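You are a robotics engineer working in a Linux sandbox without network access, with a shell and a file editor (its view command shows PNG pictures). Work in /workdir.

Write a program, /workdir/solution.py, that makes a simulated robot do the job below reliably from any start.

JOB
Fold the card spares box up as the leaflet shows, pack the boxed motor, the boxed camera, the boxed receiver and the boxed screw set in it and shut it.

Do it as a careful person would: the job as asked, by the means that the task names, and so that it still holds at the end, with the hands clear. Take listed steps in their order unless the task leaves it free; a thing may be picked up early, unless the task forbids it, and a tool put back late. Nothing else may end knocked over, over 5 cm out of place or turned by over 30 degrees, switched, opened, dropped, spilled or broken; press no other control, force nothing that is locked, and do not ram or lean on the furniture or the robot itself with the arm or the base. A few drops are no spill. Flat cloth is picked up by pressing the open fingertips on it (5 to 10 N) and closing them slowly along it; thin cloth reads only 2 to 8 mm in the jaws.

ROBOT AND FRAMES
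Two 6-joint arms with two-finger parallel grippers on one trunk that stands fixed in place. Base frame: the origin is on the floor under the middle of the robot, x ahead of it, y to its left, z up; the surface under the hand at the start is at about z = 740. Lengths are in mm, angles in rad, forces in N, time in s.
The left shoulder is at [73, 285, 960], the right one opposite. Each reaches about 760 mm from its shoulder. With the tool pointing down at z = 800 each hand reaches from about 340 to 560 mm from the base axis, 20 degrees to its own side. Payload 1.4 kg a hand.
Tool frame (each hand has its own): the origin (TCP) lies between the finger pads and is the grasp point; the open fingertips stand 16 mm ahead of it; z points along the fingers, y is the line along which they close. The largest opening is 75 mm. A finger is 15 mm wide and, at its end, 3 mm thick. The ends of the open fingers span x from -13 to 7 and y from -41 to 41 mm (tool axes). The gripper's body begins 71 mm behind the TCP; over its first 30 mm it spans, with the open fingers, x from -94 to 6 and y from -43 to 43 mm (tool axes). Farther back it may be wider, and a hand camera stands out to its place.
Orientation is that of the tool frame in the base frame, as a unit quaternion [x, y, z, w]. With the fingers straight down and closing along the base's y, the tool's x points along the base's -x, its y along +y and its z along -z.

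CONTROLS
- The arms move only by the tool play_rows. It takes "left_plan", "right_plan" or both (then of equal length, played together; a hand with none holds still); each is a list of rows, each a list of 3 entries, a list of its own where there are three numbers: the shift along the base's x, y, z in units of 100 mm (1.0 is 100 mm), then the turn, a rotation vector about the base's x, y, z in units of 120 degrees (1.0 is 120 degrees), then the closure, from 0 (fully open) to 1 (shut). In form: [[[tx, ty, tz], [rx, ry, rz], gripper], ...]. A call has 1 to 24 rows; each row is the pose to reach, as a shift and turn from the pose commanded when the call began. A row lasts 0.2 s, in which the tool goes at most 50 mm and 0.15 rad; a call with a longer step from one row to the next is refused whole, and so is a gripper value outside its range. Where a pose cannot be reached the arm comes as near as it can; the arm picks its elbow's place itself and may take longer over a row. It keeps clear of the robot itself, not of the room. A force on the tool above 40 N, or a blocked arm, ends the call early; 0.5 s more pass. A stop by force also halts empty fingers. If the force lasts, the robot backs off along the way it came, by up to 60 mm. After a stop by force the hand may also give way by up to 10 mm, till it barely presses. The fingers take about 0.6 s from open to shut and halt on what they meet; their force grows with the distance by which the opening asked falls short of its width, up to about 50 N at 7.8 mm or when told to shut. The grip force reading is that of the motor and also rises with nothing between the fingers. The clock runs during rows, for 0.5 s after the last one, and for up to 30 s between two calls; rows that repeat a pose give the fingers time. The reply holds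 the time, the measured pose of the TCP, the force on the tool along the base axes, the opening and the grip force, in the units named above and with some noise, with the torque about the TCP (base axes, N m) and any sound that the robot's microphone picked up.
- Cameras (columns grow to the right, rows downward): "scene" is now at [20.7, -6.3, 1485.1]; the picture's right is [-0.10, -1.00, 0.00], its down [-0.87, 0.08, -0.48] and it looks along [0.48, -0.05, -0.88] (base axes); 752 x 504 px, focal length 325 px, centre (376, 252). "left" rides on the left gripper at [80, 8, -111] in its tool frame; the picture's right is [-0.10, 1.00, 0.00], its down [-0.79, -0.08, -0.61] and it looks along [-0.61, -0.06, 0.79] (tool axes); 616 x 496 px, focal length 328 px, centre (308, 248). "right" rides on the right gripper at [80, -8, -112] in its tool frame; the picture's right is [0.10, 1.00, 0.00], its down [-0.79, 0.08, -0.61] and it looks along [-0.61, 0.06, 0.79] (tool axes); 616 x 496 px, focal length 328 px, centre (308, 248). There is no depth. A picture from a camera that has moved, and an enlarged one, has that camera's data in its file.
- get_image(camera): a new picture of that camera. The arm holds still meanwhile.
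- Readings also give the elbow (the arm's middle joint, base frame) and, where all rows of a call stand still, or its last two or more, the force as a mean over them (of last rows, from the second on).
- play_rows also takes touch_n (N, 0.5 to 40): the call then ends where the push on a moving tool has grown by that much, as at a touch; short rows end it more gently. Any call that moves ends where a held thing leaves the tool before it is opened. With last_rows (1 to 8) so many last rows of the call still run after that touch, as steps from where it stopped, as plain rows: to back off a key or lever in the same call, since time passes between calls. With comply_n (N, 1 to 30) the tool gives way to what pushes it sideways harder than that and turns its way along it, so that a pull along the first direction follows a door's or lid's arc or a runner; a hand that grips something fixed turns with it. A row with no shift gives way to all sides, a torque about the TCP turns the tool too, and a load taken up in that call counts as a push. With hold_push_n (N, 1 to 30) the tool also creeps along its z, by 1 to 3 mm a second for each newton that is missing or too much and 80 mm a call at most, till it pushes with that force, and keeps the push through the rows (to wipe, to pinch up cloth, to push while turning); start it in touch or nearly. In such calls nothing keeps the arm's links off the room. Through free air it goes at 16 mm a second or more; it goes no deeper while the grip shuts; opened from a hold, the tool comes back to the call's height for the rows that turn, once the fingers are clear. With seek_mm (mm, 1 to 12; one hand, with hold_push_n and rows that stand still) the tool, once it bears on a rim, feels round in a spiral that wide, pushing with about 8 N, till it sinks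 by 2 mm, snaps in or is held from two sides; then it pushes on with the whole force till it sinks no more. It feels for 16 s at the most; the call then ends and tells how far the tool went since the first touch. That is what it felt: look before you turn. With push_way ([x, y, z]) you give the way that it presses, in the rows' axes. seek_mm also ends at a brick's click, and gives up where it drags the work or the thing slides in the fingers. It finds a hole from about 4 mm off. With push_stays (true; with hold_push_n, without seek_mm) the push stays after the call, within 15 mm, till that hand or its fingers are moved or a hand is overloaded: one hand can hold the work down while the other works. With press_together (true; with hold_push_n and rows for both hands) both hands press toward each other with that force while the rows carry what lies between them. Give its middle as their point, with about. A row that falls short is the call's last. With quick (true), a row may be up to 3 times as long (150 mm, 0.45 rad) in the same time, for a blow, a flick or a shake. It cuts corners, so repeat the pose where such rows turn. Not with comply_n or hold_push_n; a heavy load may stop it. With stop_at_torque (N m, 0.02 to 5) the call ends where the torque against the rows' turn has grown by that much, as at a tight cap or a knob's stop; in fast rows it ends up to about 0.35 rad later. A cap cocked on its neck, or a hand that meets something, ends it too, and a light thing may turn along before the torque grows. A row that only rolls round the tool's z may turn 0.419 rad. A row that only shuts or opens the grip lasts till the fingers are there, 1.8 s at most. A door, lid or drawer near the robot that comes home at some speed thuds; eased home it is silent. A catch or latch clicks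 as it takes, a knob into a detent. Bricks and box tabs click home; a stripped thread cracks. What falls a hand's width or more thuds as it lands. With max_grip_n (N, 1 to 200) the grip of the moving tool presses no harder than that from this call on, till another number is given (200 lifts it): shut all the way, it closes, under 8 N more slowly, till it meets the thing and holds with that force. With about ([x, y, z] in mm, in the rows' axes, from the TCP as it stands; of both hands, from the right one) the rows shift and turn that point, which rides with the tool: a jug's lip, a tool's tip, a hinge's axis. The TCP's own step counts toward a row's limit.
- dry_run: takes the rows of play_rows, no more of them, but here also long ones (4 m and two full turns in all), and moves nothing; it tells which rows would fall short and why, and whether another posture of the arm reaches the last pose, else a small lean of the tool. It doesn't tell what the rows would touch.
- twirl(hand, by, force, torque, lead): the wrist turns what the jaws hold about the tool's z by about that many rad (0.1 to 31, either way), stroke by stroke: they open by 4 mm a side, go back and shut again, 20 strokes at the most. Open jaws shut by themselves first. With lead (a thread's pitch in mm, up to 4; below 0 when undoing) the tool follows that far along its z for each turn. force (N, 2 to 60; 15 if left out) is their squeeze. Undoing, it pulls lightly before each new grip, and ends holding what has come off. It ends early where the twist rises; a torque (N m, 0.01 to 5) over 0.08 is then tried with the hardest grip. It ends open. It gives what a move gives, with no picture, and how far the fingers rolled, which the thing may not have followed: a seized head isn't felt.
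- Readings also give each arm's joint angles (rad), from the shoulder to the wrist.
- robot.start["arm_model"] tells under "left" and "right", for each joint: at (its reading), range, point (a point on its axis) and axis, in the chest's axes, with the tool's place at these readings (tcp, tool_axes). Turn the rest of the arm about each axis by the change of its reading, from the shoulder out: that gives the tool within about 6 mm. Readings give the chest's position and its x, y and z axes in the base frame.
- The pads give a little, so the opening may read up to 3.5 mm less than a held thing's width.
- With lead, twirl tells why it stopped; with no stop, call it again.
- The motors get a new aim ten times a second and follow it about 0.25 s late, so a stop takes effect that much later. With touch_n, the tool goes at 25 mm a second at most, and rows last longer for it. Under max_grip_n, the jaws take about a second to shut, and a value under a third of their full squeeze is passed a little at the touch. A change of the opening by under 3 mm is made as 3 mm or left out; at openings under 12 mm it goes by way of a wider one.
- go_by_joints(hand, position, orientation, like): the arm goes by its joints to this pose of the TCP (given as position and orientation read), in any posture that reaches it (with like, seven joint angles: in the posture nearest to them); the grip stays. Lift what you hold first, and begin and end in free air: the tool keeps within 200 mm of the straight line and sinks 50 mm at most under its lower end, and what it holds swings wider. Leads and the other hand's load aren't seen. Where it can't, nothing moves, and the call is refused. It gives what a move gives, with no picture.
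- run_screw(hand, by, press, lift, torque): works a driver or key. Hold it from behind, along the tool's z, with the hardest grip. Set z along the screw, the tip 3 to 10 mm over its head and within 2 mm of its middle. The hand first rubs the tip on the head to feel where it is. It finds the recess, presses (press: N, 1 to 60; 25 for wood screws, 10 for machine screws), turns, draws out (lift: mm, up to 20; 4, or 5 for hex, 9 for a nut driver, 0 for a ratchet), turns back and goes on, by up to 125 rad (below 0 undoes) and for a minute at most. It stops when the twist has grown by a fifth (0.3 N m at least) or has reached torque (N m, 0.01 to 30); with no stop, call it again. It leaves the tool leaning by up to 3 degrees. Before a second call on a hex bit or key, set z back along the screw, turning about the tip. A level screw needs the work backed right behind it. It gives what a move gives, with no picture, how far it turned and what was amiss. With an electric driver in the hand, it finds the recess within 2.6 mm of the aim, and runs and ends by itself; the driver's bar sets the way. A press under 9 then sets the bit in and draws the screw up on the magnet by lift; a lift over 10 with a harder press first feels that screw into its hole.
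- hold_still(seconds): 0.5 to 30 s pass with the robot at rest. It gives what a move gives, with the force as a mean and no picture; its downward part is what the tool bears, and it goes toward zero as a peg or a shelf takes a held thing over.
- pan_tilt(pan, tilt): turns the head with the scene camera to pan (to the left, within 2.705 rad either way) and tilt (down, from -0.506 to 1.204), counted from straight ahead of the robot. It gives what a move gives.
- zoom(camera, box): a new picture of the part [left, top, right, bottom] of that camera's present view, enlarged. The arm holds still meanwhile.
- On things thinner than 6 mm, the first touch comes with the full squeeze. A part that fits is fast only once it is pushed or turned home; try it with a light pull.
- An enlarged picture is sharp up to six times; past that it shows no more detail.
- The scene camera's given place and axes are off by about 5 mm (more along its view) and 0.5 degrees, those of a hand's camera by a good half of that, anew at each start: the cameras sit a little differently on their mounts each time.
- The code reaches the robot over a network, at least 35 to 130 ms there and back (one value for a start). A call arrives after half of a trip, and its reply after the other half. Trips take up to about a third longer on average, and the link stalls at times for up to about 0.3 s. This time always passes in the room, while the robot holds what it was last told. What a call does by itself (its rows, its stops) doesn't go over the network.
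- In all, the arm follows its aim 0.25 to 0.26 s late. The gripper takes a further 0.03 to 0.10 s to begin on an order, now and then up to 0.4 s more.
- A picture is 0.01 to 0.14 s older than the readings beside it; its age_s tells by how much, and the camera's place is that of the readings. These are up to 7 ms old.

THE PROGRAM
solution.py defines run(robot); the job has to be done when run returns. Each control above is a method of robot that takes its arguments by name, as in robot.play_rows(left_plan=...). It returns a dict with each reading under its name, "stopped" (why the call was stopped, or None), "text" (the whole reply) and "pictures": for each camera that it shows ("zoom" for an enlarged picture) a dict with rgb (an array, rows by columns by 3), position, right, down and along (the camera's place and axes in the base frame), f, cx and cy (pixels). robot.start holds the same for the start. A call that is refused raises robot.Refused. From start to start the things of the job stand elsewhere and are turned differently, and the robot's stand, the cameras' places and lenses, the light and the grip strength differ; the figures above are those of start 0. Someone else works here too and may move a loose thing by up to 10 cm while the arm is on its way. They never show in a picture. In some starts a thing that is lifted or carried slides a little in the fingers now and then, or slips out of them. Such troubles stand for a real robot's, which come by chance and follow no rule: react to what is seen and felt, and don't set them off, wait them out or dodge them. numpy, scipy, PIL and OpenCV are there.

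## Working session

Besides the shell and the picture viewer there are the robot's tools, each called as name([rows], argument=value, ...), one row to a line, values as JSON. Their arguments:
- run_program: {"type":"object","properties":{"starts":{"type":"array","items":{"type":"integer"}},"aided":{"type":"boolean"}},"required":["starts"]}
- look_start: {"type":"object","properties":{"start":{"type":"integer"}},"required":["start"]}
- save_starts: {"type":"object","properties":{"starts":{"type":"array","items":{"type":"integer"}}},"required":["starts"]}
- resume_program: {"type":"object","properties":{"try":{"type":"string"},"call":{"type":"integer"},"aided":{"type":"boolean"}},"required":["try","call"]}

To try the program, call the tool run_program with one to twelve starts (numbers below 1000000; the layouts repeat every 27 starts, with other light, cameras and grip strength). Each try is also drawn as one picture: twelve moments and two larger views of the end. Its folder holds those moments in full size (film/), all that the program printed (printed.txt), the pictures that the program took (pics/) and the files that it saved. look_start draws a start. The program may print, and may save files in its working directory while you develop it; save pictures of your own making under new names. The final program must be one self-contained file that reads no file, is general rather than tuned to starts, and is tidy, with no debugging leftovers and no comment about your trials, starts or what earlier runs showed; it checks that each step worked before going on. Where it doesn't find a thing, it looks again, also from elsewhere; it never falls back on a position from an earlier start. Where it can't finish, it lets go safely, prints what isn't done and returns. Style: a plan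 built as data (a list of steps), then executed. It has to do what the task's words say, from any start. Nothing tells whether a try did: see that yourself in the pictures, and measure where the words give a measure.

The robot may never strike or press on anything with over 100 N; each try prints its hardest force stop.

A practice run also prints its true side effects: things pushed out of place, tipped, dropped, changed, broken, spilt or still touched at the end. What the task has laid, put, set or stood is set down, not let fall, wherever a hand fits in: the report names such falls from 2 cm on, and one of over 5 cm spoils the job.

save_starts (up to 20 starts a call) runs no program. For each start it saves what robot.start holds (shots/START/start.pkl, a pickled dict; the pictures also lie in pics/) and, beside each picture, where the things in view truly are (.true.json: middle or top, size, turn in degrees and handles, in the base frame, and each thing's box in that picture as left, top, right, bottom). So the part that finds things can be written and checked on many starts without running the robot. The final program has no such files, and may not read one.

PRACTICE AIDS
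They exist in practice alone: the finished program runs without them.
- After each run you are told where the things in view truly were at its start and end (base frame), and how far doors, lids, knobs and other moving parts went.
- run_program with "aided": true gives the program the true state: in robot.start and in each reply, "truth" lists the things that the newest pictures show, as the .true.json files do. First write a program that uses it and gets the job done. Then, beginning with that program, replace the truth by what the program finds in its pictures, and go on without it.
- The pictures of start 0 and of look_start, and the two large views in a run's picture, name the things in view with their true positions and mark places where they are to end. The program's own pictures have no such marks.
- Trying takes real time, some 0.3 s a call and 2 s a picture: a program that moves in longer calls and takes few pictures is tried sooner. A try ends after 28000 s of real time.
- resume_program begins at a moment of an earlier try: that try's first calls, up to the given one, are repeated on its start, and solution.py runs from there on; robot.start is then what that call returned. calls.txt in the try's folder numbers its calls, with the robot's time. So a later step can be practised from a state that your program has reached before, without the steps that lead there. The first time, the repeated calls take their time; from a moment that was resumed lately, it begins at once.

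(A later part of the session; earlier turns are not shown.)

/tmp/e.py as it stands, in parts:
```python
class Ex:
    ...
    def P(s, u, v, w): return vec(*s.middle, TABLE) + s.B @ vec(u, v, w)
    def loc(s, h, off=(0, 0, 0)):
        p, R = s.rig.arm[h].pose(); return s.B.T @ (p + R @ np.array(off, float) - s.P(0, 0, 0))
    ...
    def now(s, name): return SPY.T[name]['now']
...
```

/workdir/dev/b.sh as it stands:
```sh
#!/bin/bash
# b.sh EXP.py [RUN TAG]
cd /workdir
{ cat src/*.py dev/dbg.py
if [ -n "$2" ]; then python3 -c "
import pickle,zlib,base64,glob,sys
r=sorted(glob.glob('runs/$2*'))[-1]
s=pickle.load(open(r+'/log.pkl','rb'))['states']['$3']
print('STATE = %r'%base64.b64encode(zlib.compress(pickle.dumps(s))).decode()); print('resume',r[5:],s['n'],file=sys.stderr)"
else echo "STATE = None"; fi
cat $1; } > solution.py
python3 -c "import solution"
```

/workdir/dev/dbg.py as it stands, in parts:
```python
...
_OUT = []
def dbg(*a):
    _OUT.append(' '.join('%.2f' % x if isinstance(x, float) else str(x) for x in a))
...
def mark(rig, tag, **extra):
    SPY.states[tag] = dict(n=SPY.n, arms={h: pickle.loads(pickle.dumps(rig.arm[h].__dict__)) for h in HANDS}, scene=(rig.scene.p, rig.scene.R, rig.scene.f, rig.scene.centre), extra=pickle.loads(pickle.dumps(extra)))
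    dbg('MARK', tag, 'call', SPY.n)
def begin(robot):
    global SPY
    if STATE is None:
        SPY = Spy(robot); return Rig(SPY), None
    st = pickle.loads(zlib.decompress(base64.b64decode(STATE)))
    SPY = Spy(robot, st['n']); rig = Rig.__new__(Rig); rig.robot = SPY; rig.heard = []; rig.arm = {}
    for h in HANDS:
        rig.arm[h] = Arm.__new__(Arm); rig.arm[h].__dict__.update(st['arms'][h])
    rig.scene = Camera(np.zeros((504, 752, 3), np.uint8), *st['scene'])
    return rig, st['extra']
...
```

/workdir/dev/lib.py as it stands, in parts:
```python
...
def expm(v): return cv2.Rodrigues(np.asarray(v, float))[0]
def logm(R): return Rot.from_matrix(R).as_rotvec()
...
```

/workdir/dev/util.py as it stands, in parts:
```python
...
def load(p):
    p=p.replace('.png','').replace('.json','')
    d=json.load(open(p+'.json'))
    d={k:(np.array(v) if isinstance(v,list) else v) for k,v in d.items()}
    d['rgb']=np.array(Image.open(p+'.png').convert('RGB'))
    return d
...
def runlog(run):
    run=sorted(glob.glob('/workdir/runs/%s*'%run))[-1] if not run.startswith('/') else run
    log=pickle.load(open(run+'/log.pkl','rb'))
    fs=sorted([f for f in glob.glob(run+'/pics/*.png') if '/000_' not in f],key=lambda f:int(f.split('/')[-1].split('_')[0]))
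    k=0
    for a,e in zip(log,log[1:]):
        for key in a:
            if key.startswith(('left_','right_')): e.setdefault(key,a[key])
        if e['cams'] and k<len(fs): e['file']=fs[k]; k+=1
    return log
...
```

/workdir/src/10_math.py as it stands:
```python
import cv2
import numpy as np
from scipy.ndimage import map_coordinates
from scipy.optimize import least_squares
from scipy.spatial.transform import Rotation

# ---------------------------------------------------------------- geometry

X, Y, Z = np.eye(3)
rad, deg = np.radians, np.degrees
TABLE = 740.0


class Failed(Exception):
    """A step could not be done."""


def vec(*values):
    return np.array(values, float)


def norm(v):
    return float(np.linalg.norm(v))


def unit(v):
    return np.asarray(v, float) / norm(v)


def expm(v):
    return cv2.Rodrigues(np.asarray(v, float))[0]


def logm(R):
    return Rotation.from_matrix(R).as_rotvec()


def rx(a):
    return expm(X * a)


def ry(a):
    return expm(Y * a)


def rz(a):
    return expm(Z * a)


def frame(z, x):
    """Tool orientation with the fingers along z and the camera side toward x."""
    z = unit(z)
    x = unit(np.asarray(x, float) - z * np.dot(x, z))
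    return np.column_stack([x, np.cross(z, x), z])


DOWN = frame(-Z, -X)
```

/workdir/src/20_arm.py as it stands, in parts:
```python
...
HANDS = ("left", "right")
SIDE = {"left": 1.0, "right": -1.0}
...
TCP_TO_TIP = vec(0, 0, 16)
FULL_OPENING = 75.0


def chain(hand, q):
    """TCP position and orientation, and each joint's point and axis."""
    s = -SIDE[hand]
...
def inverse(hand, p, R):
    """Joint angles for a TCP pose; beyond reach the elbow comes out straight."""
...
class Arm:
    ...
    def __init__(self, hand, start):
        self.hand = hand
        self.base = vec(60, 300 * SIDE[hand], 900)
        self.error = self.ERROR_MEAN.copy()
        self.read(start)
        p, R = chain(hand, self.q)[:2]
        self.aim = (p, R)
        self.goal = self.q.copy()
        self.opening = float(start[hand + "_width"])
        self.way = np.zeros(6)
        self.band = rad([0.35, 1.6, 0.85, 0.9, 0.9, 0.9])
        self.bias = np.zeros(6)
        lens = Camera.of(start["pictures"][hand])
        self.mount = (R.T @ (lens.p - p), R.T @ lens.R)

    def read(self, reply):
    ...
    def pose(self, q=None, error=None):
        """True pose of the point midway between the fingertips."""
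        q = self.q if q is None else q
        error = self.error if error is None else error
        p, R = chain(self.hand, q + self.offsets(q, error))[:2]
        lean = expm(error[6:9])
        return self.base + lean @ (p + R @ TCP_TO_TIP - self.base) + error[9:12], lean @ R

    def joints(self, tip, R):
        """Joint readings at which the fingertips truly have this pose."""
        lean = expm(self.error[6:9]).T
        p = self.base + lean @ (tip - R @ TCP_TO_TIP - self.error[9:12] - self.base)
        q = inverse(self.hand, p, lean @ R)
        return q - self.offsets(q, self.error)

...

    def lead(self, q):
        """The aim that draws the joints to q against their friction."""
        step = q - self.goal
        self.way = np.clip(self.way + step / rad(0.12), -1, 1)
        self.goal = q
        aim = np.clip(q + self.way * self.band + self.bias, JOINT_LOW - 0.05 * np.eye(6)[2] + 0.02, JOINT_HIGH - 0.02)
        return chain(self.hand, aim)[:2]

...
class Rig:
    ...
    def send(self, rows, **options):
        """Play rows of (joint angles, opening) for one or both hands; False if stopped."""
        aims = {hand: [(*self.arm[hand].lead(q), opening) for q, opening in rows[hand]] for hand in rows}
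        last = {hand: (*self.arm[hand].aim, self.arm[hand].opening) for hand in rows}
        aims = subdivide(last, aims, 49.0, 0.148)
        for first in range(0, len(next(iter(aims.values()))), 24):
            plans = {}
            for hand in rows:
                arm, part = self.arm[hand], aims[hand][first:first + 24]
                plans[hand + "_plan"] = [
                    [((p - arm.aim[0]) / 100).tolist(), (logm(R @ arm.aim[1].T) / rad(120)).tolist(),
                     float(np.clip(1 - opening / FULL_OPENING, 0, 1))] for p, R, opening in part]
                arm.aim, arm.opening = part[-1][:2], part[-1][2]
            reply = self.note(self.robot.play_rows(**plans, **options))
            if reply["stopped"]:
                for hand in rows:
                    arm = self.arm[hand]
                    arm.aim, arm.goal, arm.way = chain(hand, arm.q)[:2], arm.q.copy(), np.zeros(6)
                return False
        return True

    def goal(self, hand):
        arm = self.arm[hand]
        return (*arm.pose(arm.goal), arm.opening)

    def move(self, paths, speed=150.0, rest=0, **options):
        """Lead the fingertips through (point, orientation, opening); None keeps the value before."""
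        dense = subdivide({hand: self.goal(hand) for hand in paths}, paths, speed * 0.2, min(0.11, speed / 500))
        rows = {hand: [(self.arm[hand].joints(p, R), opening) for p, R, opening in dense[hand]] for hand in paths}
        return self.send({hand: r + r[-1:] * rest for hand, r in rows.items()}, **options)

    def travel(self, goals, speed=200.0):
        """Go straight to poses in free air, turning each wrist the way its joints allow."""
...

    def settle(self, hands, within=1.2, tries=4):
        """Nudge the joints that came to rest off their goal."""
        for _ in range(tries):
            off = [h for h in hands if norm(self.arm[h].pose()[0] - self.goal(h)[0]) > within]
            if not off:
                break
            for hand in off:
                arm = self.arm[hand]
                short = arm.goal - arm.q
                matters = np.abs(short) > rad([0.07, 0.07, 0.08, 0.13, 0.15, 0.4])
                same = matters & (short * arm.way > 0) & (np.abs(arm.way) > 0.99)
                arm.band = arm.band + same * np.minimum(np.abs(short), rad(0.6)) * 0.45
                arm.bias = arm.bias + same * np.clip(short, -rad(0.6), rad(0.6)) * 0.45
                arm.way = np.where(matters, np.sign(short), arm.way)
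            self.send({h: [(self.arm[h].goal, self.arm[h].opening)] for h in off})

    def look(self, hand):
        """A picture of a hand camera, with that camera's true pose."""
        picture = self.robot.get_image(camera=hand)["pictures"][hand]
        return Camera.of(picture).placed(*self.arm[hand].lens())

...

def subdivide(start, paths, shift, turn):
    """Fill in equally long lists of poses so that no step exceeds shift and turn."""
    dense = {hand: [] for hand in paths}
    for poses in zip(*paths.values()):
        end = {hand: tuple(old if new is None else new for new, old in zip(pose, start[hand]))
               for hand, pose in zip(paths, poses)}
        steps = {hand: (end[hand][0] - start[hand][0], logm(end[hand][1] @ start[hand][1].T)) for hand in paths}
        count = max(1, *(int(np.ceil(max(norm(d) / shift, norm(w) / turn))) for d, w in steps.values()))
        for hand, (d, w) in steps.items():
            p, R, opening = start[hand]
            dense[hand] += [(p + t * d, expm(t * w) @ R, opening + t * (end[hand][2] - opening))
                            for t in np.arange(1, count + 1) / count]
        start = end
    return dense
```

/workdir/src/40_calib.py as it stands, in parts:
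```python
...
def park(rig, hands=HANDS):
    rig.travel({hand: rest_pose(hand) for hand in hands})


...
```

View /workdir/pics/m.png

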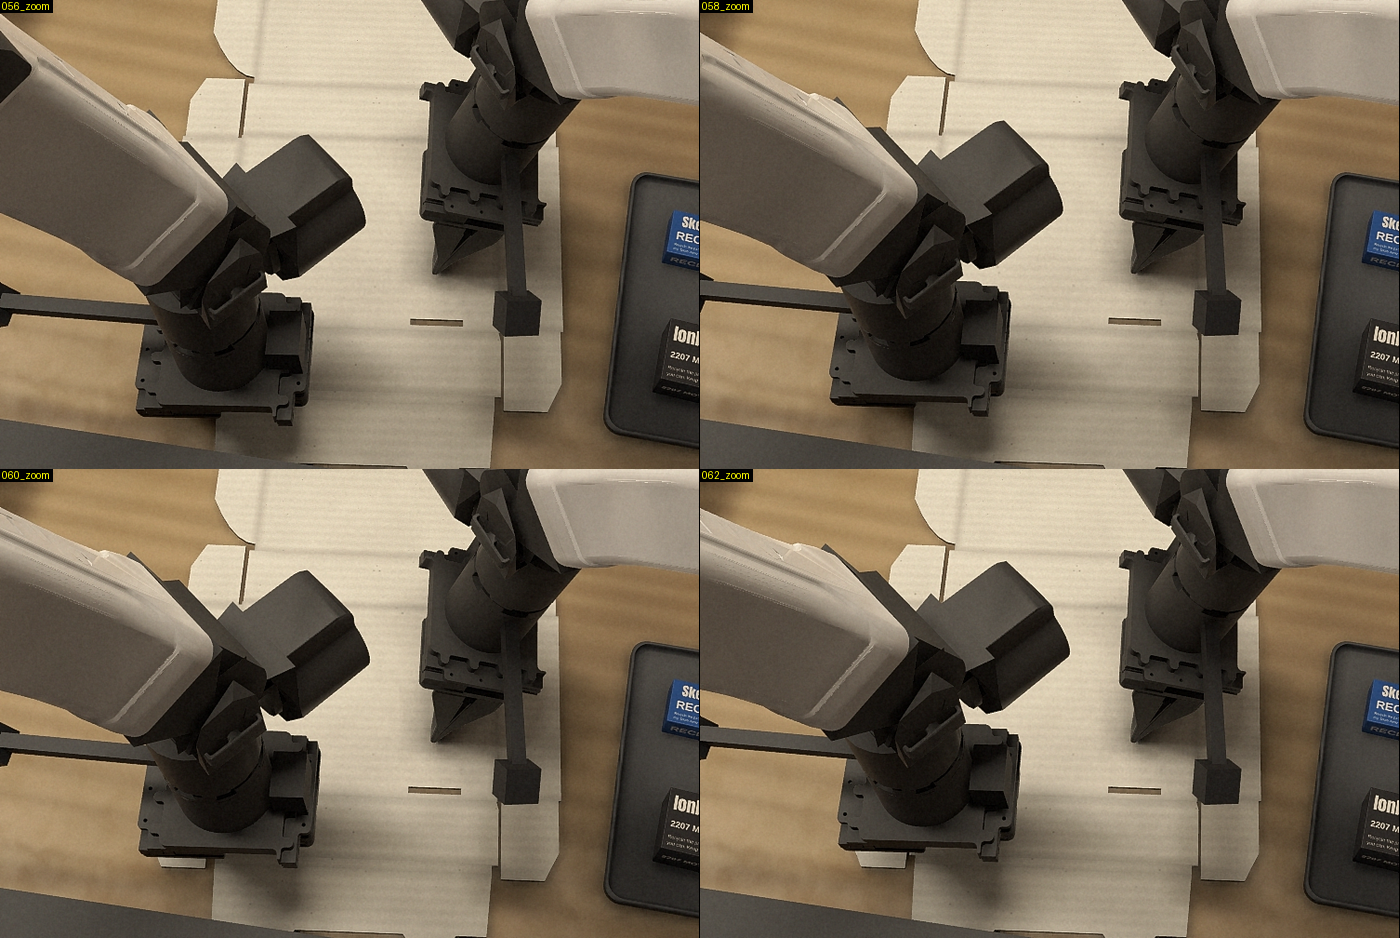

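```bash
cd /workdir; grep -h '#' runs/*/out.txt | cut -c1-330 | sort | uniq | head -20; pip list 2>/dev/null | head -40; cat runs/011*/out.txt; tail -22 runs/011*/solution.py
```

```text
  # 75 the left forearm leant on something, up to 10 N
  # 76 the left forearm leant on something, up to 18 N
  # 78 the left forearm leant on something, up to 10 N
  # 80 the left forearm leant on something, up to 10 N
  # 81 left hand out of reach, approached as far as the arm can: row 12 (row 12: the arm would meet the other arm; short by 5.0 mm and 0.0 rad)
40 held | box 364,94,741 -83 0   L [  1.9 127.7  60.5] [-3.9  1.2  0.3]
43 push -5 60 | box 364,94,741 -83 0   L [ -0.9 133.5  13.3] [-1.9  6.4  6.4]
45 lift | box 364,94,741 -83 0   L [ -1.9 117.2  15.2] [ 0.1  0.8 -2.1]
47 lift | box 364,94,741 -83 0   L [  0.4 115.9  23.4] [-0.5  1.1 -2.1]
49 lift | box 364,94,741 -83 0   L [ -0.  116.1  31.3] [-0.6  0.3 -1. ]
51 lift | box 364,94,741 -83 0   L [ -0.2 116.4  36.7] [ 0.   0.1 -1.9]
53 back | box 364,94,741 -83 0   L [  0.5 152.2  27. ] [-0.5 -0.   0.9]
56 push -5 0 | box 364,95,741 -83 0  L=1 L [ -1.1 139.6   0.8] [-0.8  8.5  0.3]
58 lift | box 364,95,741 -83 0  L=12 L [ -1.1 138.3  10.5] [ 1.3  6.7 -3.9]
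60 lift | box 364,95,741 -83 0   L [  1.9 111.5  25.1] [ 0.1  0.4 -2.2]
62 lift | box 364,95,741 -83 0   L [  0.4 111.6  32.7] [-0.4  0.1 -1.7]
64 lift | box 364,95,741 -83 0   L [ -0.2 112.2  36.9] [-0.1  0.5 -1.5]
66 back | box 364,95,741 -83 0   L [ -1.6 152.3  25.1] [-1.3 -0.4  0.9]
69 push 0 0 | box 364,95,741 -83 0   L [ -1.  138.8   0.6] [-0.2 11.8  1.3]
71 lift | box 364,95,741 -83 0  L=12 L [ -0.6 137.5  10. ] [ 1.9  9.4 -4.2]
73 lift | box 364,95,741 -83 0   L [  1.3 100.4  27.7] [ 1.3 -0.7 -1.3]
75 lift | box 364,95,741 -83 0   L [ 0.2 97.7 33. ] [-0.2  0.6 -2. ]
77 lift | box 364,95,741 -83 0   L [ 0.1 97.8 38.1] [ 0.7  1.  -2.4]
79 back | box 364,95,741 -83 0   L [ -1.8 150.1  25.3] [-0.7 -1.   1.3]
  # 81 left hand out of reach, approached as far as the arm can: row 12 (row 12: the arm would meet the other arm; short by 5.0 mm and 0.0 rad)
82 push -15 60 | box 364,95,741 -83 0   L [  1.8 141.6  23.7] [-0.3  8.3 10.4]
84 lift | box 364,95,741 -83 0   L [ -0.6 128.   22. ] [ 1.3  0.1 -0.3]
86 lift | box 364,95,741 -83 0   L [  0.6 118.1  26.5] [ 1.3  1.3 -1. ]
88 lift | box 364,95,741 -83 0   L [  0.7 118.3  32.6] [-0.1  0.5 -1.7]
90 lift | box 364,95,741 -83 0   L [ -0.3 118.5  37. ] [ 0.8  1.4 -1.3]
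92 back | box 364,96,741 -83 0   L [ -0.4 169.4  26.1] [-0.8 -0.9 -0.2]
    rig.move({'right': [(P(0, -50, -30), Rr, 0.)]}, 40); e.snap('held', True)
    def F(v, w, tilt=0, o=60):
        R = e.B @ rx(-rad(tilt)) @ DOWN
        return (P(0, v, w) - R @ vec(0, o / 2 if o else -3, 0), R, o)
    def arc(a, r, tilt=0, o=60): return F(96.5 + r * np.cos(rad(a)), r * np.sin(rad(a)) - 1, tilt, o)
    for tilt, o, v in ((-5, 60, 115), (-5, 0, 112), (0, 0, 100), (-15, 60, 100)):
        off = vec(0, o / 2 if o else -3, 0)
        rig.travel({'left': F(148, 25, tilt, o)})
        rig.move({'left': [F(148, 0, tilt, o), F(v, 0, tilt, o)]}, 25); e.snap('push %d %d' % (tilt, o), off=off)
        for dv, w in ((0, 15), (0, 25), (0, 33), (0, 38)):
            rig.move({'left': [F(v - dv, w, tilt, o)]}, 30); e.snap('lift', off=off)
        if e.now('left side') > 30: break
        rig.move({'left': [F(150, 36, tilt, o), F(150, 25, tilt, o)]}, 60); e.snap('back', True, off=off)
    else: return
    rig.move({'left': [arc(70, 30, 20, o)]}, 25); e.snap('70', off=off)
    o = 75 if o else 0; off = vec(0, o / 2 if o else -3, 0)
    for a in (90, 115, 135, 150):
        rig.move({'left': [arc(b, 35, 30 + max(0, b - 100) / 4, o) for b in np.linspace(70, a, 6)]}, 40); e.snap('at %d' % a, off=off)
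        rig.move({'left': [arc(b, 35, 30, o) for b in np.linspace(a, 50, 6)] + [F(140, 15, 30, o)]}, 40); e.snap('released')
        if a == 90: rig.robot.hold_still(seconds=20); e.snap('20 s')
        rig.move({'left': [arc(40, 35, 30, o)]}, 40)
    rig.robot.hold_still(seconds=30); e.snap('30 s')
```

View /workdir/start0/pics/000_left.png

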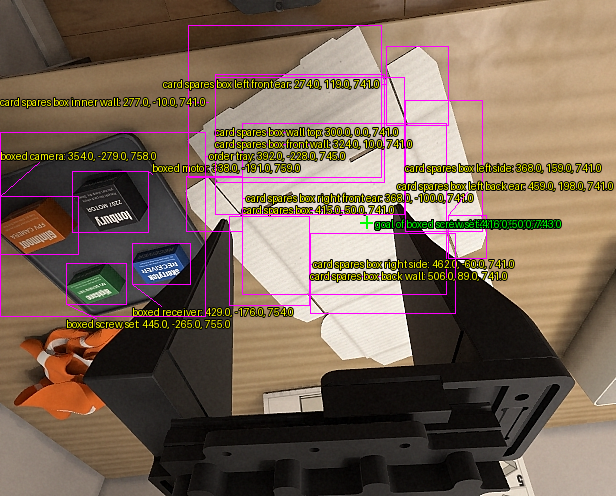

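```bash
cd /workdir; cat > dev/e4.py <<'EOF'
def experiment(rig, st):
    e = Ex(rig, st); P = e.P; e.hands = ['left']
    Rr = e.B @ frame(vec(0, .45, -1), -X)
    rig.travel({'right': (P(-30, -40, 30), Rr, 0.), 'left': (P(0, 160, 60), e.B @ frame(-Z, -Y), 57.)})
    rig.move({'right': [(P(-30, -40, -25), Rr, 0.)]}, 40); e.snap('held', True)
    A, Bo = vec(6, -30, 0), vec(6, 30, 0)
    def F(off, v, w, yaw=0, roll=0, pitch=0):
        R = e.B @ rz(rad(yaw)) @ ry(rad(roll)) @ rx(-rad(pitch)) @ frame(-Z, -Y)
        return (P(20 - off[1], v, w) - R @ off, R, 57.)
    def arc(a, r, pitch): return F(vec(6, 0, 0), 96.5 + r * np.cos(rad(a)), r * np.sin(rad(a)) + 1, 0, 0, pitch)
    def snap(t):
        e.snap(t, off=A); _OUT[-1] += ' B %s' % e.loc('left', Bo)
    rig.travel({'left': F(A, 150, 25, -8)})
    rig.move({'left': [F(A, 150, 0, -8), F(A, 120, 0, -8)]}, 25); snap('push'); rig.look('left')
    rig.move({'left': [F(A, 120, 5, -8, -4.5), F(A, 120, 10, -8, -9)]}, 15); snap('roll'); rig.look('left')
    rig.move({'left': [F(A, 120, 10, 0, -9), F(Bo, 120, 0.5, 5, -9)]}, 25); snap('yaw'); rig.look('left')
    rig.move({'left': [F(Bo, 120, 4, 5, -9, 25)]}, 25); snap('pitch'); rig.look('left')
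    rig.move({'left': [F(Bo, 118, 12, 0, 0, 30)]}, 25); snap('in')
    rig.move({'left': [F(Bo, 115, 20, 0, 0, 30)]}, 25); snap('up'); rig.look('left')
    if e.now('left side') < 15: return
    mark(rig, 'under', middle=e.middle, angle=e.angle)
    for a in (60, 90, 115, 135, 150):
        rig.move({'left': [arc(b, 32, 30 + max(0, b - 100) / 5) for b in np.linspace(45, a, 6)]}, 40); snap('at %d' % a)
        rig.move({'left': [arc(b, 32, 30) for b in np.linspace(a, 45, 6)] + [F(Bo, 132, 6, 0, 0, 30)]}, 40); snap('released')
        if a == 90: rig.robot.hold_still(seconds=20); snap('20 s')
    rig.robot.hold_still(seconds=30); snap('30 s')
EOF
cat dev/x.py dev/e4.py > /tmp/e.py; dev/b.sh /tmp/e.py 006 cal
```

```text
resume 006_start1 37
```

resume_program(try="006_start1", call=37, aided=true)

```text
start 1: the program ran to its end; ended at 89 s after 21 calls; force stops 0; side effects: spares box is still touched; spares box left side is still touched; picture: runs/013_start1/film.png
truly, at the start (base frame, mm): card spares box middle [364.0, 94.0, 741.0], turned -83.0 degrees; boxed motor middle [292.0, -143.0, 759.0], turned -96.0 degrees; card spares box inside top [366.0, 94.0, 743.0], turned -83.0 degrees; boxed camera middle [289.0, -233.0, 758.0], turned -88.0 degrees; boxed receiver middle [384.0, -148.0, 754.0], turned -96.0 degrees; boxed screw set middle [381.0, -238.0, 755.0], turned -88.0 degrees; card spares box right front ear middle [277.0, -36.0, 741.0], turned to -0.0 degrees (shut 90.0, open 0.0); card spares box front wall middle [266.0, 82.0, 741.0], turned to -0.0 degrees (shut 90.0, open 0.0); card spares box wall top middle [240.0, 79.0, 741.0], turned to -0.0 degrees (shut 90.0, open 0.0); card spares box inner wall middle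 [215.0, 76.0, 741.0], turned to 0.0 degrees (shut 90.0, open 0.0); card spares box right side middle [378.0, -24.0, 741.0], turned to 0.0 degrees (shut 90.0, open 0.0); card spares box left front ear middle [249.0, 200.0, 741.0], turned to -0.0 degrees (shut 90.0, open 0.0); order tray middle [337.0, -191.0, 745.0], turned -92.0 degrees; card spares box left side middle [350.0, 212.0, 741.0], turned to 0.0 degrees (shut 90.0, open 0.0); card spares box right back ear middle [476.0, -12.0, 741.0], turned to 0.0 degrees (shut 90.0, open 0.0); card spares box back wall middle [463.0, 106.0, 741.0], turned to -0.0 degrees (shut 90.0, open 0.0)
truly, at the end (base frame, mm): card spares box middle [366.0, 98.0, 741.0], turned -84.0 degrees; boxed motor middle [292.0, -143.0, 759.0], turned -96.0 degrees; card spares box inside top [368.0, 98.0, 743.0], turned -84.0 degrees; boxed camera middle [289.0, -233.0, 758.0], turned -88.0 degrees; boxed receiver middle [384.0, -148.0, 754.0], turned -96.0 degrees; boxed screw set middle [381.0, -238.0, 755.0], turned -88.0 degrees; card spares box left side middle [355.0, 217.0, 745.0], turned to 8.1 degrees (shut 90.0, open 0.0); card spares box right side middle [378.0, -20.0, 742.0], turned to 0.0 degrees (shut 90.0, open 0.0); card spares box left back ear middle [453.0, 226.0, 745.0], turned to 0.0 degrees (shut 90.0, open 0.0); card spares box front wall middle [268.0, 88.0, 742.0], turned to 0.0 degrees (shut 90.0, open 0.0); card spares box right front ear middle [277.0, -30.0, 742.0], turned to 0.0 degrees (shut 90.0, open 0.0); card spares box wall top middle [242.0, 86.0, 742.0], turned to -0.0 degrees (shut 90.0, open 0.0); card spares box left front ear middle [253.0, 206.0, 745.0], turned to 0.0 degrees (shut 90.0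, open 0.0); card spares box inner wall middle [217.0, 83.0, 742.0], turned to -0.0 degrees (shut 90.0, open 0.0); card spares box back wall middle [465.0, 108.0, 741.0], turned to 0.0 degrees (shut 90.0, open 0.0); card spares box right back ear middle [477.0, -10.0, 742.0], turned to 0.0 degrees (shut 90.0, open 0.0)
truly, parts that move: card spares box right front ear turns from 90 (shut) to 0 (open) degrees: -0 at the start, -0 to -0 on the way, 0 at the end; card spares box front wall turns from 90 (shut) to 0 (open) degrees: -0 at the start, -0 to -0 on the way, 0 at the end; card spares box wall top turns from 90 (shut) to 0 (open) degrees: -0 at the start, -0 to -0 on the way, -0 at the end; card spares box inner wall turns from 90 (shut) to 0 (open) degrees: 0 at the start, 0 to 0 on the way, -0 at the end; card spares box right side turns from 90 (shut) to 0 (open) degrees: 0 at the start, 0 to 0 on the way, 0 at the end; card spares box left front ear turns from 90 (shut) to 0 (open) degrees: -0 at the start, -0 to -0 on the way, 0 at the end; card spares box left side turns from 90 (shut) to 0 (open) degrees: 0 at the start, 0 to 8.2 on the way, 8.1 at the end; card spares box right back ear turns from 90 (shut) to 0 (open) degrees: 0 at the start, 0 to 0 on the way, 0 at the end
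```

```bash
cd /workdir; dev/o
```

```text
== 013_start1
40 held | box 365,98,741 -83 0   L [ -1.3 153.9  58.9] [-0.5  0.3  1.2]
43 push | box 365,100,741 -83 0   L [ 49.8 142.1   0.9] [-3.2  9.3  8. ] B [ -9.9 147.9   2.3]
46 roll | box 365,100,741 -83 0  L=1 L [ 49.7 136.6   9.4] [2.5 4.2 2.8] B [ -9.3 143.2   0.9]
49 yaw | box 365,100,741 -83 0  L=1 L [ 49.5 147.9  11. ] [1.5 6.3 4.3] B [ -9.5 143.1   1.1]
52 pitch | box 365,100,741 -83 0  L=6 L [ 50.  148.9  14.9] [-5.2 13.3 18.9] B [ -9.  142.4   5.9]
55 in | box 366,98,741 -84 0  L=8 L [ 56.5 140.8   7.8] [-3.3  7.4  6.6] B [ -3.5 140.2   6.7]
57 up | box 366,98,741 -84 0  L=8 L [ 56.  140.5   7.8] [ 1.5 10.4 -1.9] B [ -4.  140.1   6.9]
```

```bash
cd /workdir; cat > dev/a6.py <<'EOF'
import sys,glob,pickle; sys.path.insert(0,'/workdir')
exec(open('/workdir/src/10_math.py').read()+open('/workdir/src/20_arm.py').read())
np.set_printoptions(suppress=True,precision=2,linewidth=200)
D=[]
for r in sorted(glob.glob('/workdir/runs/01[0-3]*')+glob.glob('/workdir/runs/00[89]*')):
    try: L=pickle.load(open(r+'/log.pkl','rb'))
    except Exception as e: continue
    for c in L['cams']:
        if 'goal' not in c: continue
        rep=[l for l in L['log'] if l['n']<=c['n'] and 'left_force' in l][-1]
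        for h in HANDS:
            p,R,pts,ax=chain(h,c['q'][h]); F=np.array(rep[h+'_force']); T=np.array(rep[h+'_torque'])
            tau=np.cross(ax,p-pts)@F/1000+ax@T
            D.append(np.r_[tau,deg(c['q'][h]-c['goal'][h]),np.linalg.norm(F)])
D=np.array(D); print(D.shape)
import cv2
im=np.full((500,1500,3),255,np.uint8)
for j in range(6):
    t,d=D[:,j],D[:,6+j]; a=np.polyfit(t,d,1); print(j,'deg/Nm',a,'K',57.3/a[0],'res',np.std(d-np.polyval(a,t)),'range',t.min(),t.max())
    ox,oy=250+500*(j%3),125+250*(j//3); sx=230/np.abs(t).max(); sy=115/np.abs(d).max()
    cv2.line(im,(ox-240,oy),(ox+240,oy),(0,0,0)); cv2.line(im,(ox,oy-120),(ox,oy+120),(0,0,0)); cv2.putText(im,'j%d %.2fNm %.1fdeg'%(j,np.abs(t).max(),np.abs(d).max()),(ox-240,oy-100),0,.5,(0,0,0))
    for x,y in zip(t,d): cv2.circle(im,(int(ox+x*sx),int(oy-y*sy)),2,(0,0,255),-1)
cv2.imwrite('/workdir/pics/m.png',im)
EOF
python3 dev/a6.py
```

```text
(88, 13)
0 deg/Nm [ 0.46 -0.18] K 123.36337145132765 res 0.6770352003771775 range -3.146698185974574 0.7243597271788518
1 deg/Nm [ 0.54 -0.34] K 105.65618796497616 res 0.5698175746224151 range -6.533335126938345 1.4460591946409973
2 deg/Nm [0.21 0.2 ] K 268.2910204865706 res 0.8773489166292954 range -2.192078780022071 1.6375460733459621
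3 deg/Nm [2.5  0.65] K 22.91167826491301 res 1.0415196774978006 range -0.5553805046826439 1.798553578185573
4 deg/Nm [ 4.45 -0.35] K 12.888216325645734 res 0.9142452220754864 range -0.7067341828285019 1.8470185865657347
5 deg/Nm [3.81 0.14] K 15.02941921761741 res 0.8732121170471607 range -0.624803543384851 0.3577770086899628
```

View /workdir/pics/m.png

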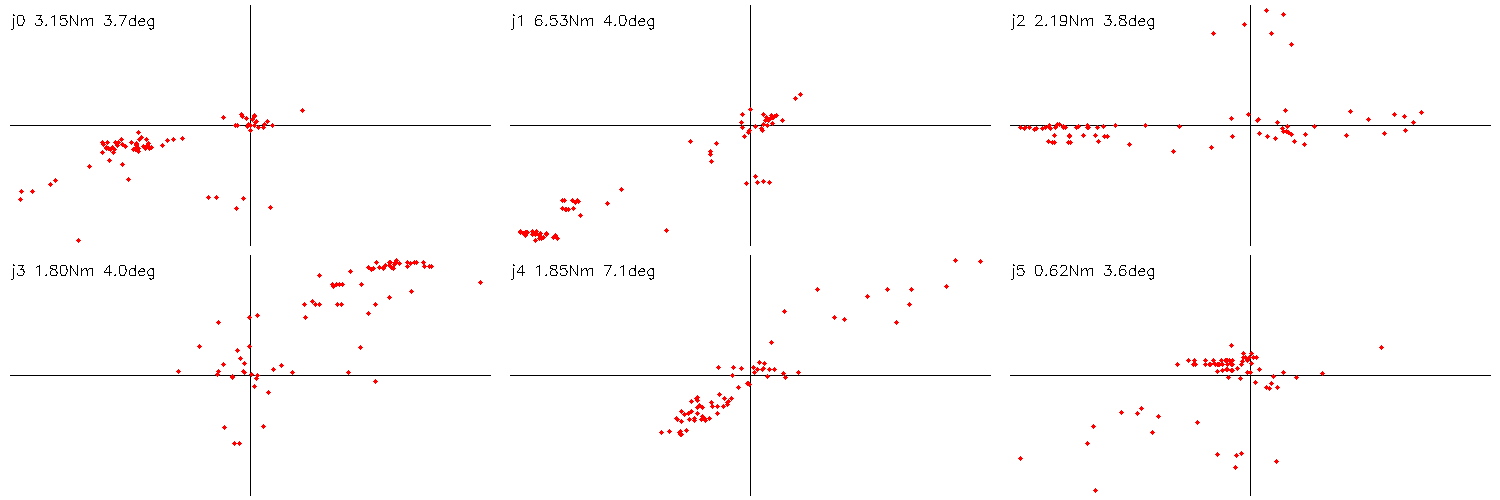

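```bash
cd /workdir
cat > dev/e4.py <<'EOF'
def experiment(rig, st):
    e = Ex(rig, st); P = e.P; D = []
    for h, p in (('left', P(0, 185, 0)), ('right', P(120, -190, 0) + vec(0, 30, 0))):
        a = rig.arm[h]
        if h == 'right': p = P(30, -20, 0)
        for R in (DOWN, rz(SIDE[h] * 1.2) @ DOWN):
            rig.travel({h: (p + 30 * Z, R, 0.)})
            for d, tw in (((0, 0, 0), 0), ((0, 0, -10), 0), ((0, 0, -20), 0), ((0, 0, -35), 0), ((12, 0, -35), 0), ((-12, 0, -35), 0), ((0, 15, -35), 0), ((0, -15, -35), 0), ((0, 0, -35), .1), ((0, 0, -35), -.1), ((0, 0, -20), 0), ((0, 0, -10), 0), ((0, 0, 0), 0), ((0, 0, 20), 0)):
                rig.move({h: [(p + vec(*d), rz(tw) @ R, 0.)]}, 60, rest=2)
                r = SPY.log[-1]; D.append((h, a.q, inverse(h, *a.aim), a.way.copy(), r[h + '_force'], r[h + '_torque'], a.pose()[0] - p))
        park(rig, [h])
    pickle.dump(D, open('id.pkl', 'wb'))
EOF
cat dev/x.py dev/e4.py > /tmp/e.py; dev/b.sh /tmp/e.py 006 cal
```

```text
resume 006_start1 37
```

resume_program(try="006_start1", call=37)

```text
start 1: the program ran to its end; ended at 168 s after 62 calls; force stops 0; side effects: none; picture: runs/014_start1/film.png
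truly, at the start (base frame, mm): card spares box middle [364.0, 94.0, 741.0], turned -83.0 degrees; boxed motor middle [292.0, -143.0, 759.0], turned -96.0 degrees; card spares box inside top [366.0, 94.0, 743.0], turned -83.0 degrees; boxed camera middle [289.0, -233.0, 758.0], turned -88.0 degrees; boxed receiver middle [384.0, -148.0, 754.0], turned -96.0 degrees; boxed screw set middle [381.0, -238.0, 755.0], turned -88.0 degrees; card spares box right front ear middle [277.0, -36.0, 741.0], turned to -0.0 degrees (shut 90.0, open 0.0); card spares box front wall middle [266.0, 82.0, 741.0], turned to -0.0 degrees (shut 90.0, open 0.0); card spares box wall top middle [240.0, 79.0, 741.0], turned to -0.0 degrees (shut 90.0, open 0.0); card spares box inner wall middle [215.0, 76.0, 741.0], turned to 0.0 degrees (shut 90.0, open 0.0); card spares box right side middle [378.0, -24.0, 741.0], turned to 0.0 degrees (shut 90.0, open 0.0); card spares box left front ear middle [249.0, 200.0, 741.0], turned to -0.0 degrees (shut 90.0, open 0.0); order tray middle [337.0, -191.0, 745.0], turned -92.0 degrees; card spares box left side middle [350.0, 212.0, 741.0], turned to 0.0 degrees (shut 90.0, open 0.0); card spares box right back ear middle [476.0, -12.0, 741.0], turned to 0.0 degrees (shut 90.0, open 0.0); card spares box back wall middle [463.0, 106.0, 741.0], turned to -0.0 degrees (shut 90.0, open 0.0)
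truly, at the end (base frame, mm): card spares box middle [371.0, 106.0, 742.0], turned -83.0 degrees; boxed motor middle [292.0, -143.0, 759.0], turned -96.0 degrees; card spares box inside top [373.0, 107.0, 743.0], turned -83.0 degrees; boxed camera middle [289.0, -233.0, 758.0], turned -88.0 degrees; boxed receiver middle [384.0, -148.0, 754.0], turned -96.0 degrees; boxed screw set middle [381.0, -238.0, 755.0], turned -88.0 degrees; card spares box left front ear middle [256.0, 213.0, 742.0], turned to 0.0 degrees (shut 90.0, open 0.0); card spares box left side middle [357.0, 225.0, 742.0], turned to 0.0 degrees (shut 90.0, open 0.0); order tray middle [337.0, -191.0, 745.0], turned -92.0 degrees; card spares box left back ear middle [455.0, 236.0, 742.0], turned to 0.0 degrees (shut 90.0, open 0.0); card spares box front wall middle [273.0, 95.0, 742.0], turned to 0.0 degrees (shut 90.0, open 0.0); card spares box wall top middle [247.0, 92.0, 742.0], turned to 0.0 degrees (shut 90.0, open 0.0); card spares box inner wall middle [222.0, 89.0, 742.0], turned to -0.0 degrees (shut 90.0, open 0.0); landing pad middle [557.0, -363.0, 764.0], its own corners [[566.0, -369.0, 741.0], [483.0, -275.0, 750.0], [546.0, -312.0, 830.0], [661.0, -477.0, 741.0]], 19% lying open; card spares box back wall middle [470.0, 118.0, 742.0], turned to -0.0 degrees (shut 90.0, open 0.0); card spares box left lid wing middle [553.0, 238.0, 742.0], turned to 0.0 degrees (shut 90.0, open 0.0)
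truly, parts that move: card spares box right front ear turns from 90 (shut) to 0 (open) degrees: -0 at the start, -0 to -0 on the way, 0 at the end; card spares box front wall turns from 90 (shut) to 0 (open) degrees: -0 at the start, -0 to -0 on the way, 0 at the end; card spares box wall top turns from 90 (shut) to 0 (open) degrees: -0 at the start, -0 to -0 on the way, 0 at the end; card spares box inner wall turns from 90 (shut) to 0 (open) degrees: 0 at the start, 0 to 0 on the way, -0 at the end; card spares box right side turns from 90 (shut) to 0 (open) degrees: 0 at the start, 0 to 0 on the way, 0 at the end; card spares box left front ear turns from 90 (shut) to 0 (open) degrees: -0 at the start, -0 to -0 on the way, 0 at the end; card spares box left side turns from 90 (shut) to 0 (open) degrees: 0 at the start, 0 to 0 on the way, 0 at the end; card spares box right back ear turns from 90 (shut) to 0 (open) degrees: 0 at the start, 0 to 0 on the way, 0 at the end
```

```bash
cd /workdir; dev/o; cat > dev/a6.py <<'EOF'
import sys,glob,pickle
exec(open('/workdir/src/10_math.py').read()+open('/workdir/src/20_arm.py').read())
np.set_printoptions(suppress=True,precision=2,linewidth=200)
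D=[]
for k,(h,q,aim,way,F,T,d) in enumerate(pickle.load(open(glob.glob('/workdir/runs/014*')[0]+'/id.pkl','rb'))):
    p,R,pts,ax=chain(h,q); tau=np.cross(ax,p-pts)@F/1000+ax@T
    D.append(np.r_[tau,deg(q-aim),way])
    if k<14: print(np.round(d,1),F,tau,deg(q-aim))
D=np.array(D)
for j in range(6):
    t,d=D[:,j],D[:,6+j]; a=np.polyfit(d,t,1); print(j,'K',57.3*a[0],'off',a[1],'res',np.std(t-np.polyval(a,d)),'range',t.min(),t.max())
EOF
python3 dev/a6.py
```

```text
== 014_start1

[-3.  -2.1  0.8] [-0.4, 0.9, 6.2] [-0.24 -1.6  -0.57  0.42  0.08 -0.04] [-0.41 -1.08 -0.7   1.48  0.42 -0.64]
[-3.1 -2.1  0.7] [-1.2, 1.5, 12.4] [-0.42 -3.06 -0.91  1.    0.18 -0.03] [-0.42 -2.7  -0.94  3.37  0.42 -0.66]
[-3.1 -2.2  0.6] [-0.9, 1.3, 21.5] [-0.38 -5.7  -2.23  1.31  0.12 -0.01] [-0.42 -4.37 -1.11  5.2   0.42 -0.67]
[-4.  -2.  -0.4] [-2.0, 2.1, 31.8] [-0.54 -8.26 -2.92  2.2   0.16 -0.09] [-0.42 -6.28 -1.96  8.83  0.52 -0.57]
[-2.3 -0.9  0.2] [-3.7, 0.7, 25.2] [-0.13 -6.15 -1.24  2.6   0.01  0.  ] [-0.04 -5.01 -1.3  10.39  0.51  0.36]
[-3.7 -2.   0.2] [2.2, 1.9, 24.9] [-0.56 -6.83 -3.63  1.01  0.25 -0.09] [-0.55 -4.23 -2.78  7.68  0.52 -0.7 ]
[-2.8  1.1  0.2] [-2.9, -2.9, 27.8] [ 0.82 -7.01 -2.09  2.25 -0.79  0.24] [ 0.82 -5.68 -1.19  8.15 -2.8   1.73]
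[-3.  -3.   0.4] [-1.4, 4.9, 27.2] [-1.36 -7.08 -2.41  2.03  0.82 -0.23] [-1.41 -5.54 -1.43  8.8   3.02 -1.75]
[-2.7 -0.8  0.4] [0.3, -0.5, 26.1] [ 0.26 -7.13 -3.18  1.44 -0.23 -0.11] [ 0.44 -4.3  -2.55  9.4   0.42 -1.17]
[-3.  -1.1  0.4] [-2.0, 1.3, 23.5] [-0.39 -5.95 -1.88  1.84  0.21  0.05] [-0.71 -4.91 -1.29  8.73  0.17  0.96]
[-2.4 -0.5  0.5] [-1.5, -0.1, 9.5] [ 0.11 -2.23 -0.45  0.94 -0.09 -0.04] [ 0.3  -1.31 -0.8   4.88  0.28 -1.23]
[-2.3 -0.5  0.5] [-0.7, 0.7, 4.3] [-0.13 -1.04 -0.22  0.39  0.07 -0.08] [ 0.3   0.38 -0.39  3.02  0.29 -0.93]
[ 3.7 -0.6  2.5] [1.9, -0.8, -0.9] [ 0.26 -0.14 -0.7  -0.5  -0.07 -0.04] [ 0.26  1.43 -0.08  0.18  0.32 -0.69]
[ 2.5 -0.4 20.9] [0.7, 0.1, -1.5] [-0.04  0.21 -0.15 -0.31  0.03 -0.01] [ 0.25  1.27  0.68 -0.73  0.31 -0.41]
0 K 58.55909033273416 off -0.13342385159790665 res 0.3823325374299473 range -2.891837525670154 0.8999546597959643
1 K 59.11174289808752 off -1.2492572901546637 res 1.152314597682275 range -11.020974621487456 1.0843960448243046
2 K 52.36868397567352 off -0.7269669405744283 res 1.017929487243171 range -4.828305787456403 1.670918811128124
3 K 10.055932103671728 off 0.14680008993327637 res 0.6957158654913111 range -1.0263138247128352 2.7384936835422997
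4 K 12.28330162324422 off 0.023651722554713234 res 0.1581079413494563 range -1.1546886378203682 0.8172385479974973
5 K 4.605259203058742 off -0.05883731070655525 res 0.12605078723232785 range -0.47820578068861175 0.24249000636588458
```

```bash
cd /workdir; cat > dev/a6.py <<'EOF'
import sys,glob,pickle
exec(open('/workdir/src/10_math.py').read()+open('/workdir/src/20_arm.py').read())
np.set_printoptions(suppress=True,precision=2,linewidth=200)
D=[]
for k,(h,q,aim,way,F,T,d) in enumerate(pickle.load(open(glob.glob('/workdir/runs/014*')[0]+'/id.pkl','rb'))):
    p,R,pts,ax=chain(h,q); tau=np.cross(ax,p+16*R[:,2]-pts)@F/1000
    D.append(np.r_[tau,deg(q-aim),way])
D=np.array(D)
for j in range(5):
    t,d,w=D[:,j],D[:,6+j],D[:,12+j]; A=np.c_[t,w,np.ones(len(t))]; a=np.linalg.lstsq(A,d,rcond=None)[0]; print(j,'K',57.3/a[0],'band',a[1],'off',a[2],'res deg',np.std(d-A@a),'range',t.min(),t.max())
EOF
python3 dev/a6.py
```

```text
0 K 111.97945562284012 band -0.2606974164133016 off -0.12476837886976103 res deg 0.2594062189558841 range -2.8645133472043196 0.9420963871773838
1 K 81.24194100023102 band -0.8666339039844655 off -0.1026920250508029 res deg 0.8123029491502667 range -10.94428022785132 1.1591562914105558
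2 K 122.33305839709685 band -0.26384929500403326 off -0.36346620772023014 res deg 0.7576994025842355 range -4.751611393820267 1.8094680058387476
3 K 24.24157966022161 band -1.2935660466892833 off 2.1710735247910677 res deg 2.42637906413612 range -1.1877938040233416 3.1354002799690988
4 K 23.415587473341052 band -1.3104690803369472 off -1.239898364634479 res deg 0.6374894378637562 range -1.4244581898182265 0.9232211347609617
```

```bash
cd /workdir; python3 - <<'EOF'
s=open('src/20_arm.py').read()
s=s.replace('''FULL_OPENING = 75.0
''','''FULL_OPENING = 75.0
JOINT_GIVE = 1e-3 / vec(80, 80, 80, 12, 12, 10)
WRIST_FLEX = vec(0, 0, 0, 0.11, 0.11, 0)
NO_PUSH = np.zeros(3)
''')
s=s.replace('''        self.goal = self.q.copy()
        self.opening''','''        self.goal, self.strained, self.push = self.q.copy(), self.q.copy(), NO_PUSH
        self.opening''')
s=s.replace('''        q = self.q if q is None else q
        error = self.error if error is None else error
        p, R = chain(self.hand, q + self.offsets''','''        q = self.q + WRIST_FLEX * (self.q - self.strained) if q is None else q
        error = self.error if error is None else error
        p, R = chain(self.hand, q + self.offsets''')
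s=s.replace('''    def lead(self, q):
        """The aim that draws the joints to q against their friction."""
        step = q - self.goal
        self.way = np.clip(self.way + step / rad(0.12), -1, 1)
        self.goal = q
''','''    def lead(self, q, push):
        """The aim that draws the joints to q against their friction, the fingertips pushing with that force."""
        self.goal, self.push = q, push
        p, R, points, axes = chain(self.hand, q)
        q = q + JOINT_GIVE * (1 + WRIST_FLEX) * (np.cross(axes, p + R @ TCP_TO_TIP - points) @ push)
        self.way = np.clip(self.way + (q - self.strained) / rad(0.12), -1, 1)
        self.strained = q
''')
s=s.replace('''        """Play rows of (joint angles, opening) for one or both hands; False if stopped."""
        aims = {hand: [(*self.arm[hand].lead(q), opening) for q, opening in rows[hand]] for hand in rows}
        last = {hand: (*self.arm[hand].aim, self.arm[hand].opening) for hand in rows}''','''        """Play rows of (joint angles, opening, push) for one or both hands; False if stopped."""
        aims = {hand: [(*self.arm[hand].lead(q, push), opening, push) for q, opening, push in rows[hand]]
                for hand in rows}
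        last = {hand: (*self.arm[hand].aim, self.arm[hand].opening, NO_PUSH) for hand in rows}''')
s=s.replace("for p, R, opening in part]","for p, R, opening, _ in part]")
s=s.replace('''                    arm.aim, arm.goal, arm.way = chain(hand, arm.q)[:2], arm.q.copy(), np.zeros(6)
''','''                    arm.aim, arm.way, arm.push = chain(hand, arm.q)[:2], np.zeros(6), NO_PUSH
                    arm.goal = arm.strained = arm.q.copy()
''')
s=s.replace("return (*arm.pose(arm.goal), arm.opening)","return (*arm.pose(arm.goal), arm.opening, arm.push)")
s=s.replace('''(point, orientation, opening); None keeps the value before."""''','''(point, orientation, opening, push); None keeps the value before."""''')
s=s.replace('''        rows = {hand: [(self.arm[hand].joints(p, R), opening) for p, R, opening in dense[hand]] for hand in paths}''','''        rows = {hand: [(self.arm[hand].joints(p, R), *more) for p, R, *more in dense[hand]] for hand in paths}''')
a=s.index('    def settle('); b=s.index('    def look(')
s=s[:a]+s[b:]
a=s.index('def subdivide')
s=s[:a]+'''def subdivide(start, paths, shift, turn):
    """Fill in equally long lists of poses so that no step exceeds shift and turn."""
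    dense = {hand: [] for hand in paths}
    for poses in zip(*paths.values()):
        end = {hand: tuple(old if new is None else new for new, old in zip((*pose, NO_PUSH), start[hand]))
               for hand, pose in zip(paths, poses)}
        steps = {hand: (end[hand][0] - start[hand][0], logm(end[hand][1] @ start[hand][1].T),
                        end[hand][3] - start[hand][3]) for hand in paths}
        count = max(1, *(int(np.ceil(max(norm(d) / shift, norm(w) / turn, norm(f) / shift)))
                         for d, w, f in steps.values()))
        for hand, (d, w, f) in steps.items():
            p, R, opening, push = start[hand]
            dense[hand] += [(p + t * d, expm(t * w) @ R, opening + t * (end[hand][2] - opening), push + t * f)
                            for t in np.arange(1, count + 1) / count]
        start = end
    return dense


'''
open('src/20_arm.py','w').write(s)
s=open('dev/dbg.py').read()
s=s.replace("rig.arm[h].__dict__.update(st['arms'][h])","rig.arm[h].__dict__.update(dict(dict(strained=st['arms'][h]['goal'], push=NO_PUSH), **st['arms'][h]))")
open('dev/dbg.py','w').write(s)
EOF
cat > dev/e4.py <<'EOF'
def experiment(rig, st):
    e = Ex(rig, st); P = e.P
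    Rr = e.B @ frame(vec(0, .45, -1), -X)
    rig.travel({'right': (P(-30, -40, 30), Rr, 0.), 'left': (P(0, 160, 60), e.B @ frame(-Z, -Y), 57.)})
    rig.move({'right': [(P(-30, -40, 4), Rr, 0.), (P(-30, -40, 4), Rr, 0., -18 * Z)]}, 25); e.snap('held', True); e.hands = ['left']
    A, Bo = vec(6, -30, 0), vec(6, 30, 0)
    def F(off, v, w, yaw=0, roll=0, pitch=0, f=(0, 0)):
        R = e.B @ rz(rad(yaw)) @ ry(rad(roll)) @ rx(-rad(pitch)) @ frame(-Z, -Y)
        return (P(20 - off[1], v, w) - R @ off, R, 57., e.B @ vec(0, -f[0], f[1]))
    def arc(a, r, pitch, f=4): return F(vec(6, 0, 0), 96.5 + r * np.cos(rad(a)), r * np.sin(rad(a)) + 1, 0, 0, pitch, (f * np.sin(rad(a)), f * np.cos(rad(a))))
    def snap(t, track=False):
        e.snap(t, track, off=A); _OUT[-1] += ' B %s' % e.loc('left', Bo)
    rig.travel({'left': F(A, 150, 25, -8)})
    rig.move({'left': [F(A, 149, 0, -8), F(A, 149, 0, -8, f=(0, -2)), F(A, 142, 0, -8, f=(2, -2)), F(A, 142, 0, -8, f=(8, -1))]}, 15); snap('push'); rig.look('left')
    rig.move({'left': [F(A, 142, 4, -8, -3.5, f=(8, 0)), F(A, 142, 8, -8, -7.5, f=(8, 1.5))]}, 15); snap('roll'); rig.look('left')
    rig.move({'left': [F(A, 142, 8, 0, -7.5, f=(8, 1.5)), F(Bo, 142, 0.5, 5, -7.5, f=(8, 1.5))]}, 25); snap('yaw'); rig.look('left')
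    rig.move({'left': [F(Bo, 139, 4, 5, -7.5, 25, f=(8, 2))]}, 25); snap('pitch'); rig.look('left')
    rig.move({'left': [F(Bo, 134, 10, 0, 0, 30, f=(7, 5))]}, 25); snap('in')
    rig.move({'left': [F(Bo, 128, 16, 0, 0, 30, f=(5, 7))]}, 25); snap('up'); rig.look('left')
    if e.now('left side') < 15: return
    mark(rig, 'under', middle=e.middle, angle=e.angle)
    for a in (60, 90, 115, 135, 150):
        rig.move({'left': [arc(b, 32, 30 + max(0, b - 100) / 5, 7) for b in np.linspace(45, a, 6)]}, 40); snap('at %d' % a)
        rig.move({'left': [arc(b, 32, 30, 0) for b in np.linspace(a, 45, 6)] + [F(Bo, 132, 6, 0, 0, 30)]}, 40); snap('released')
        if a == 90: rig.robot.hold_still(seconds=20); snap('20 s')
    rig.robot.hold_still(seconds=30); snap('30 s')
EOF
cat dev/x.py dev/e4.py > /tmp/e.py; dev/b.sh /tmp/e.py 006 cal
```

```text
resume 006_start1 37
```

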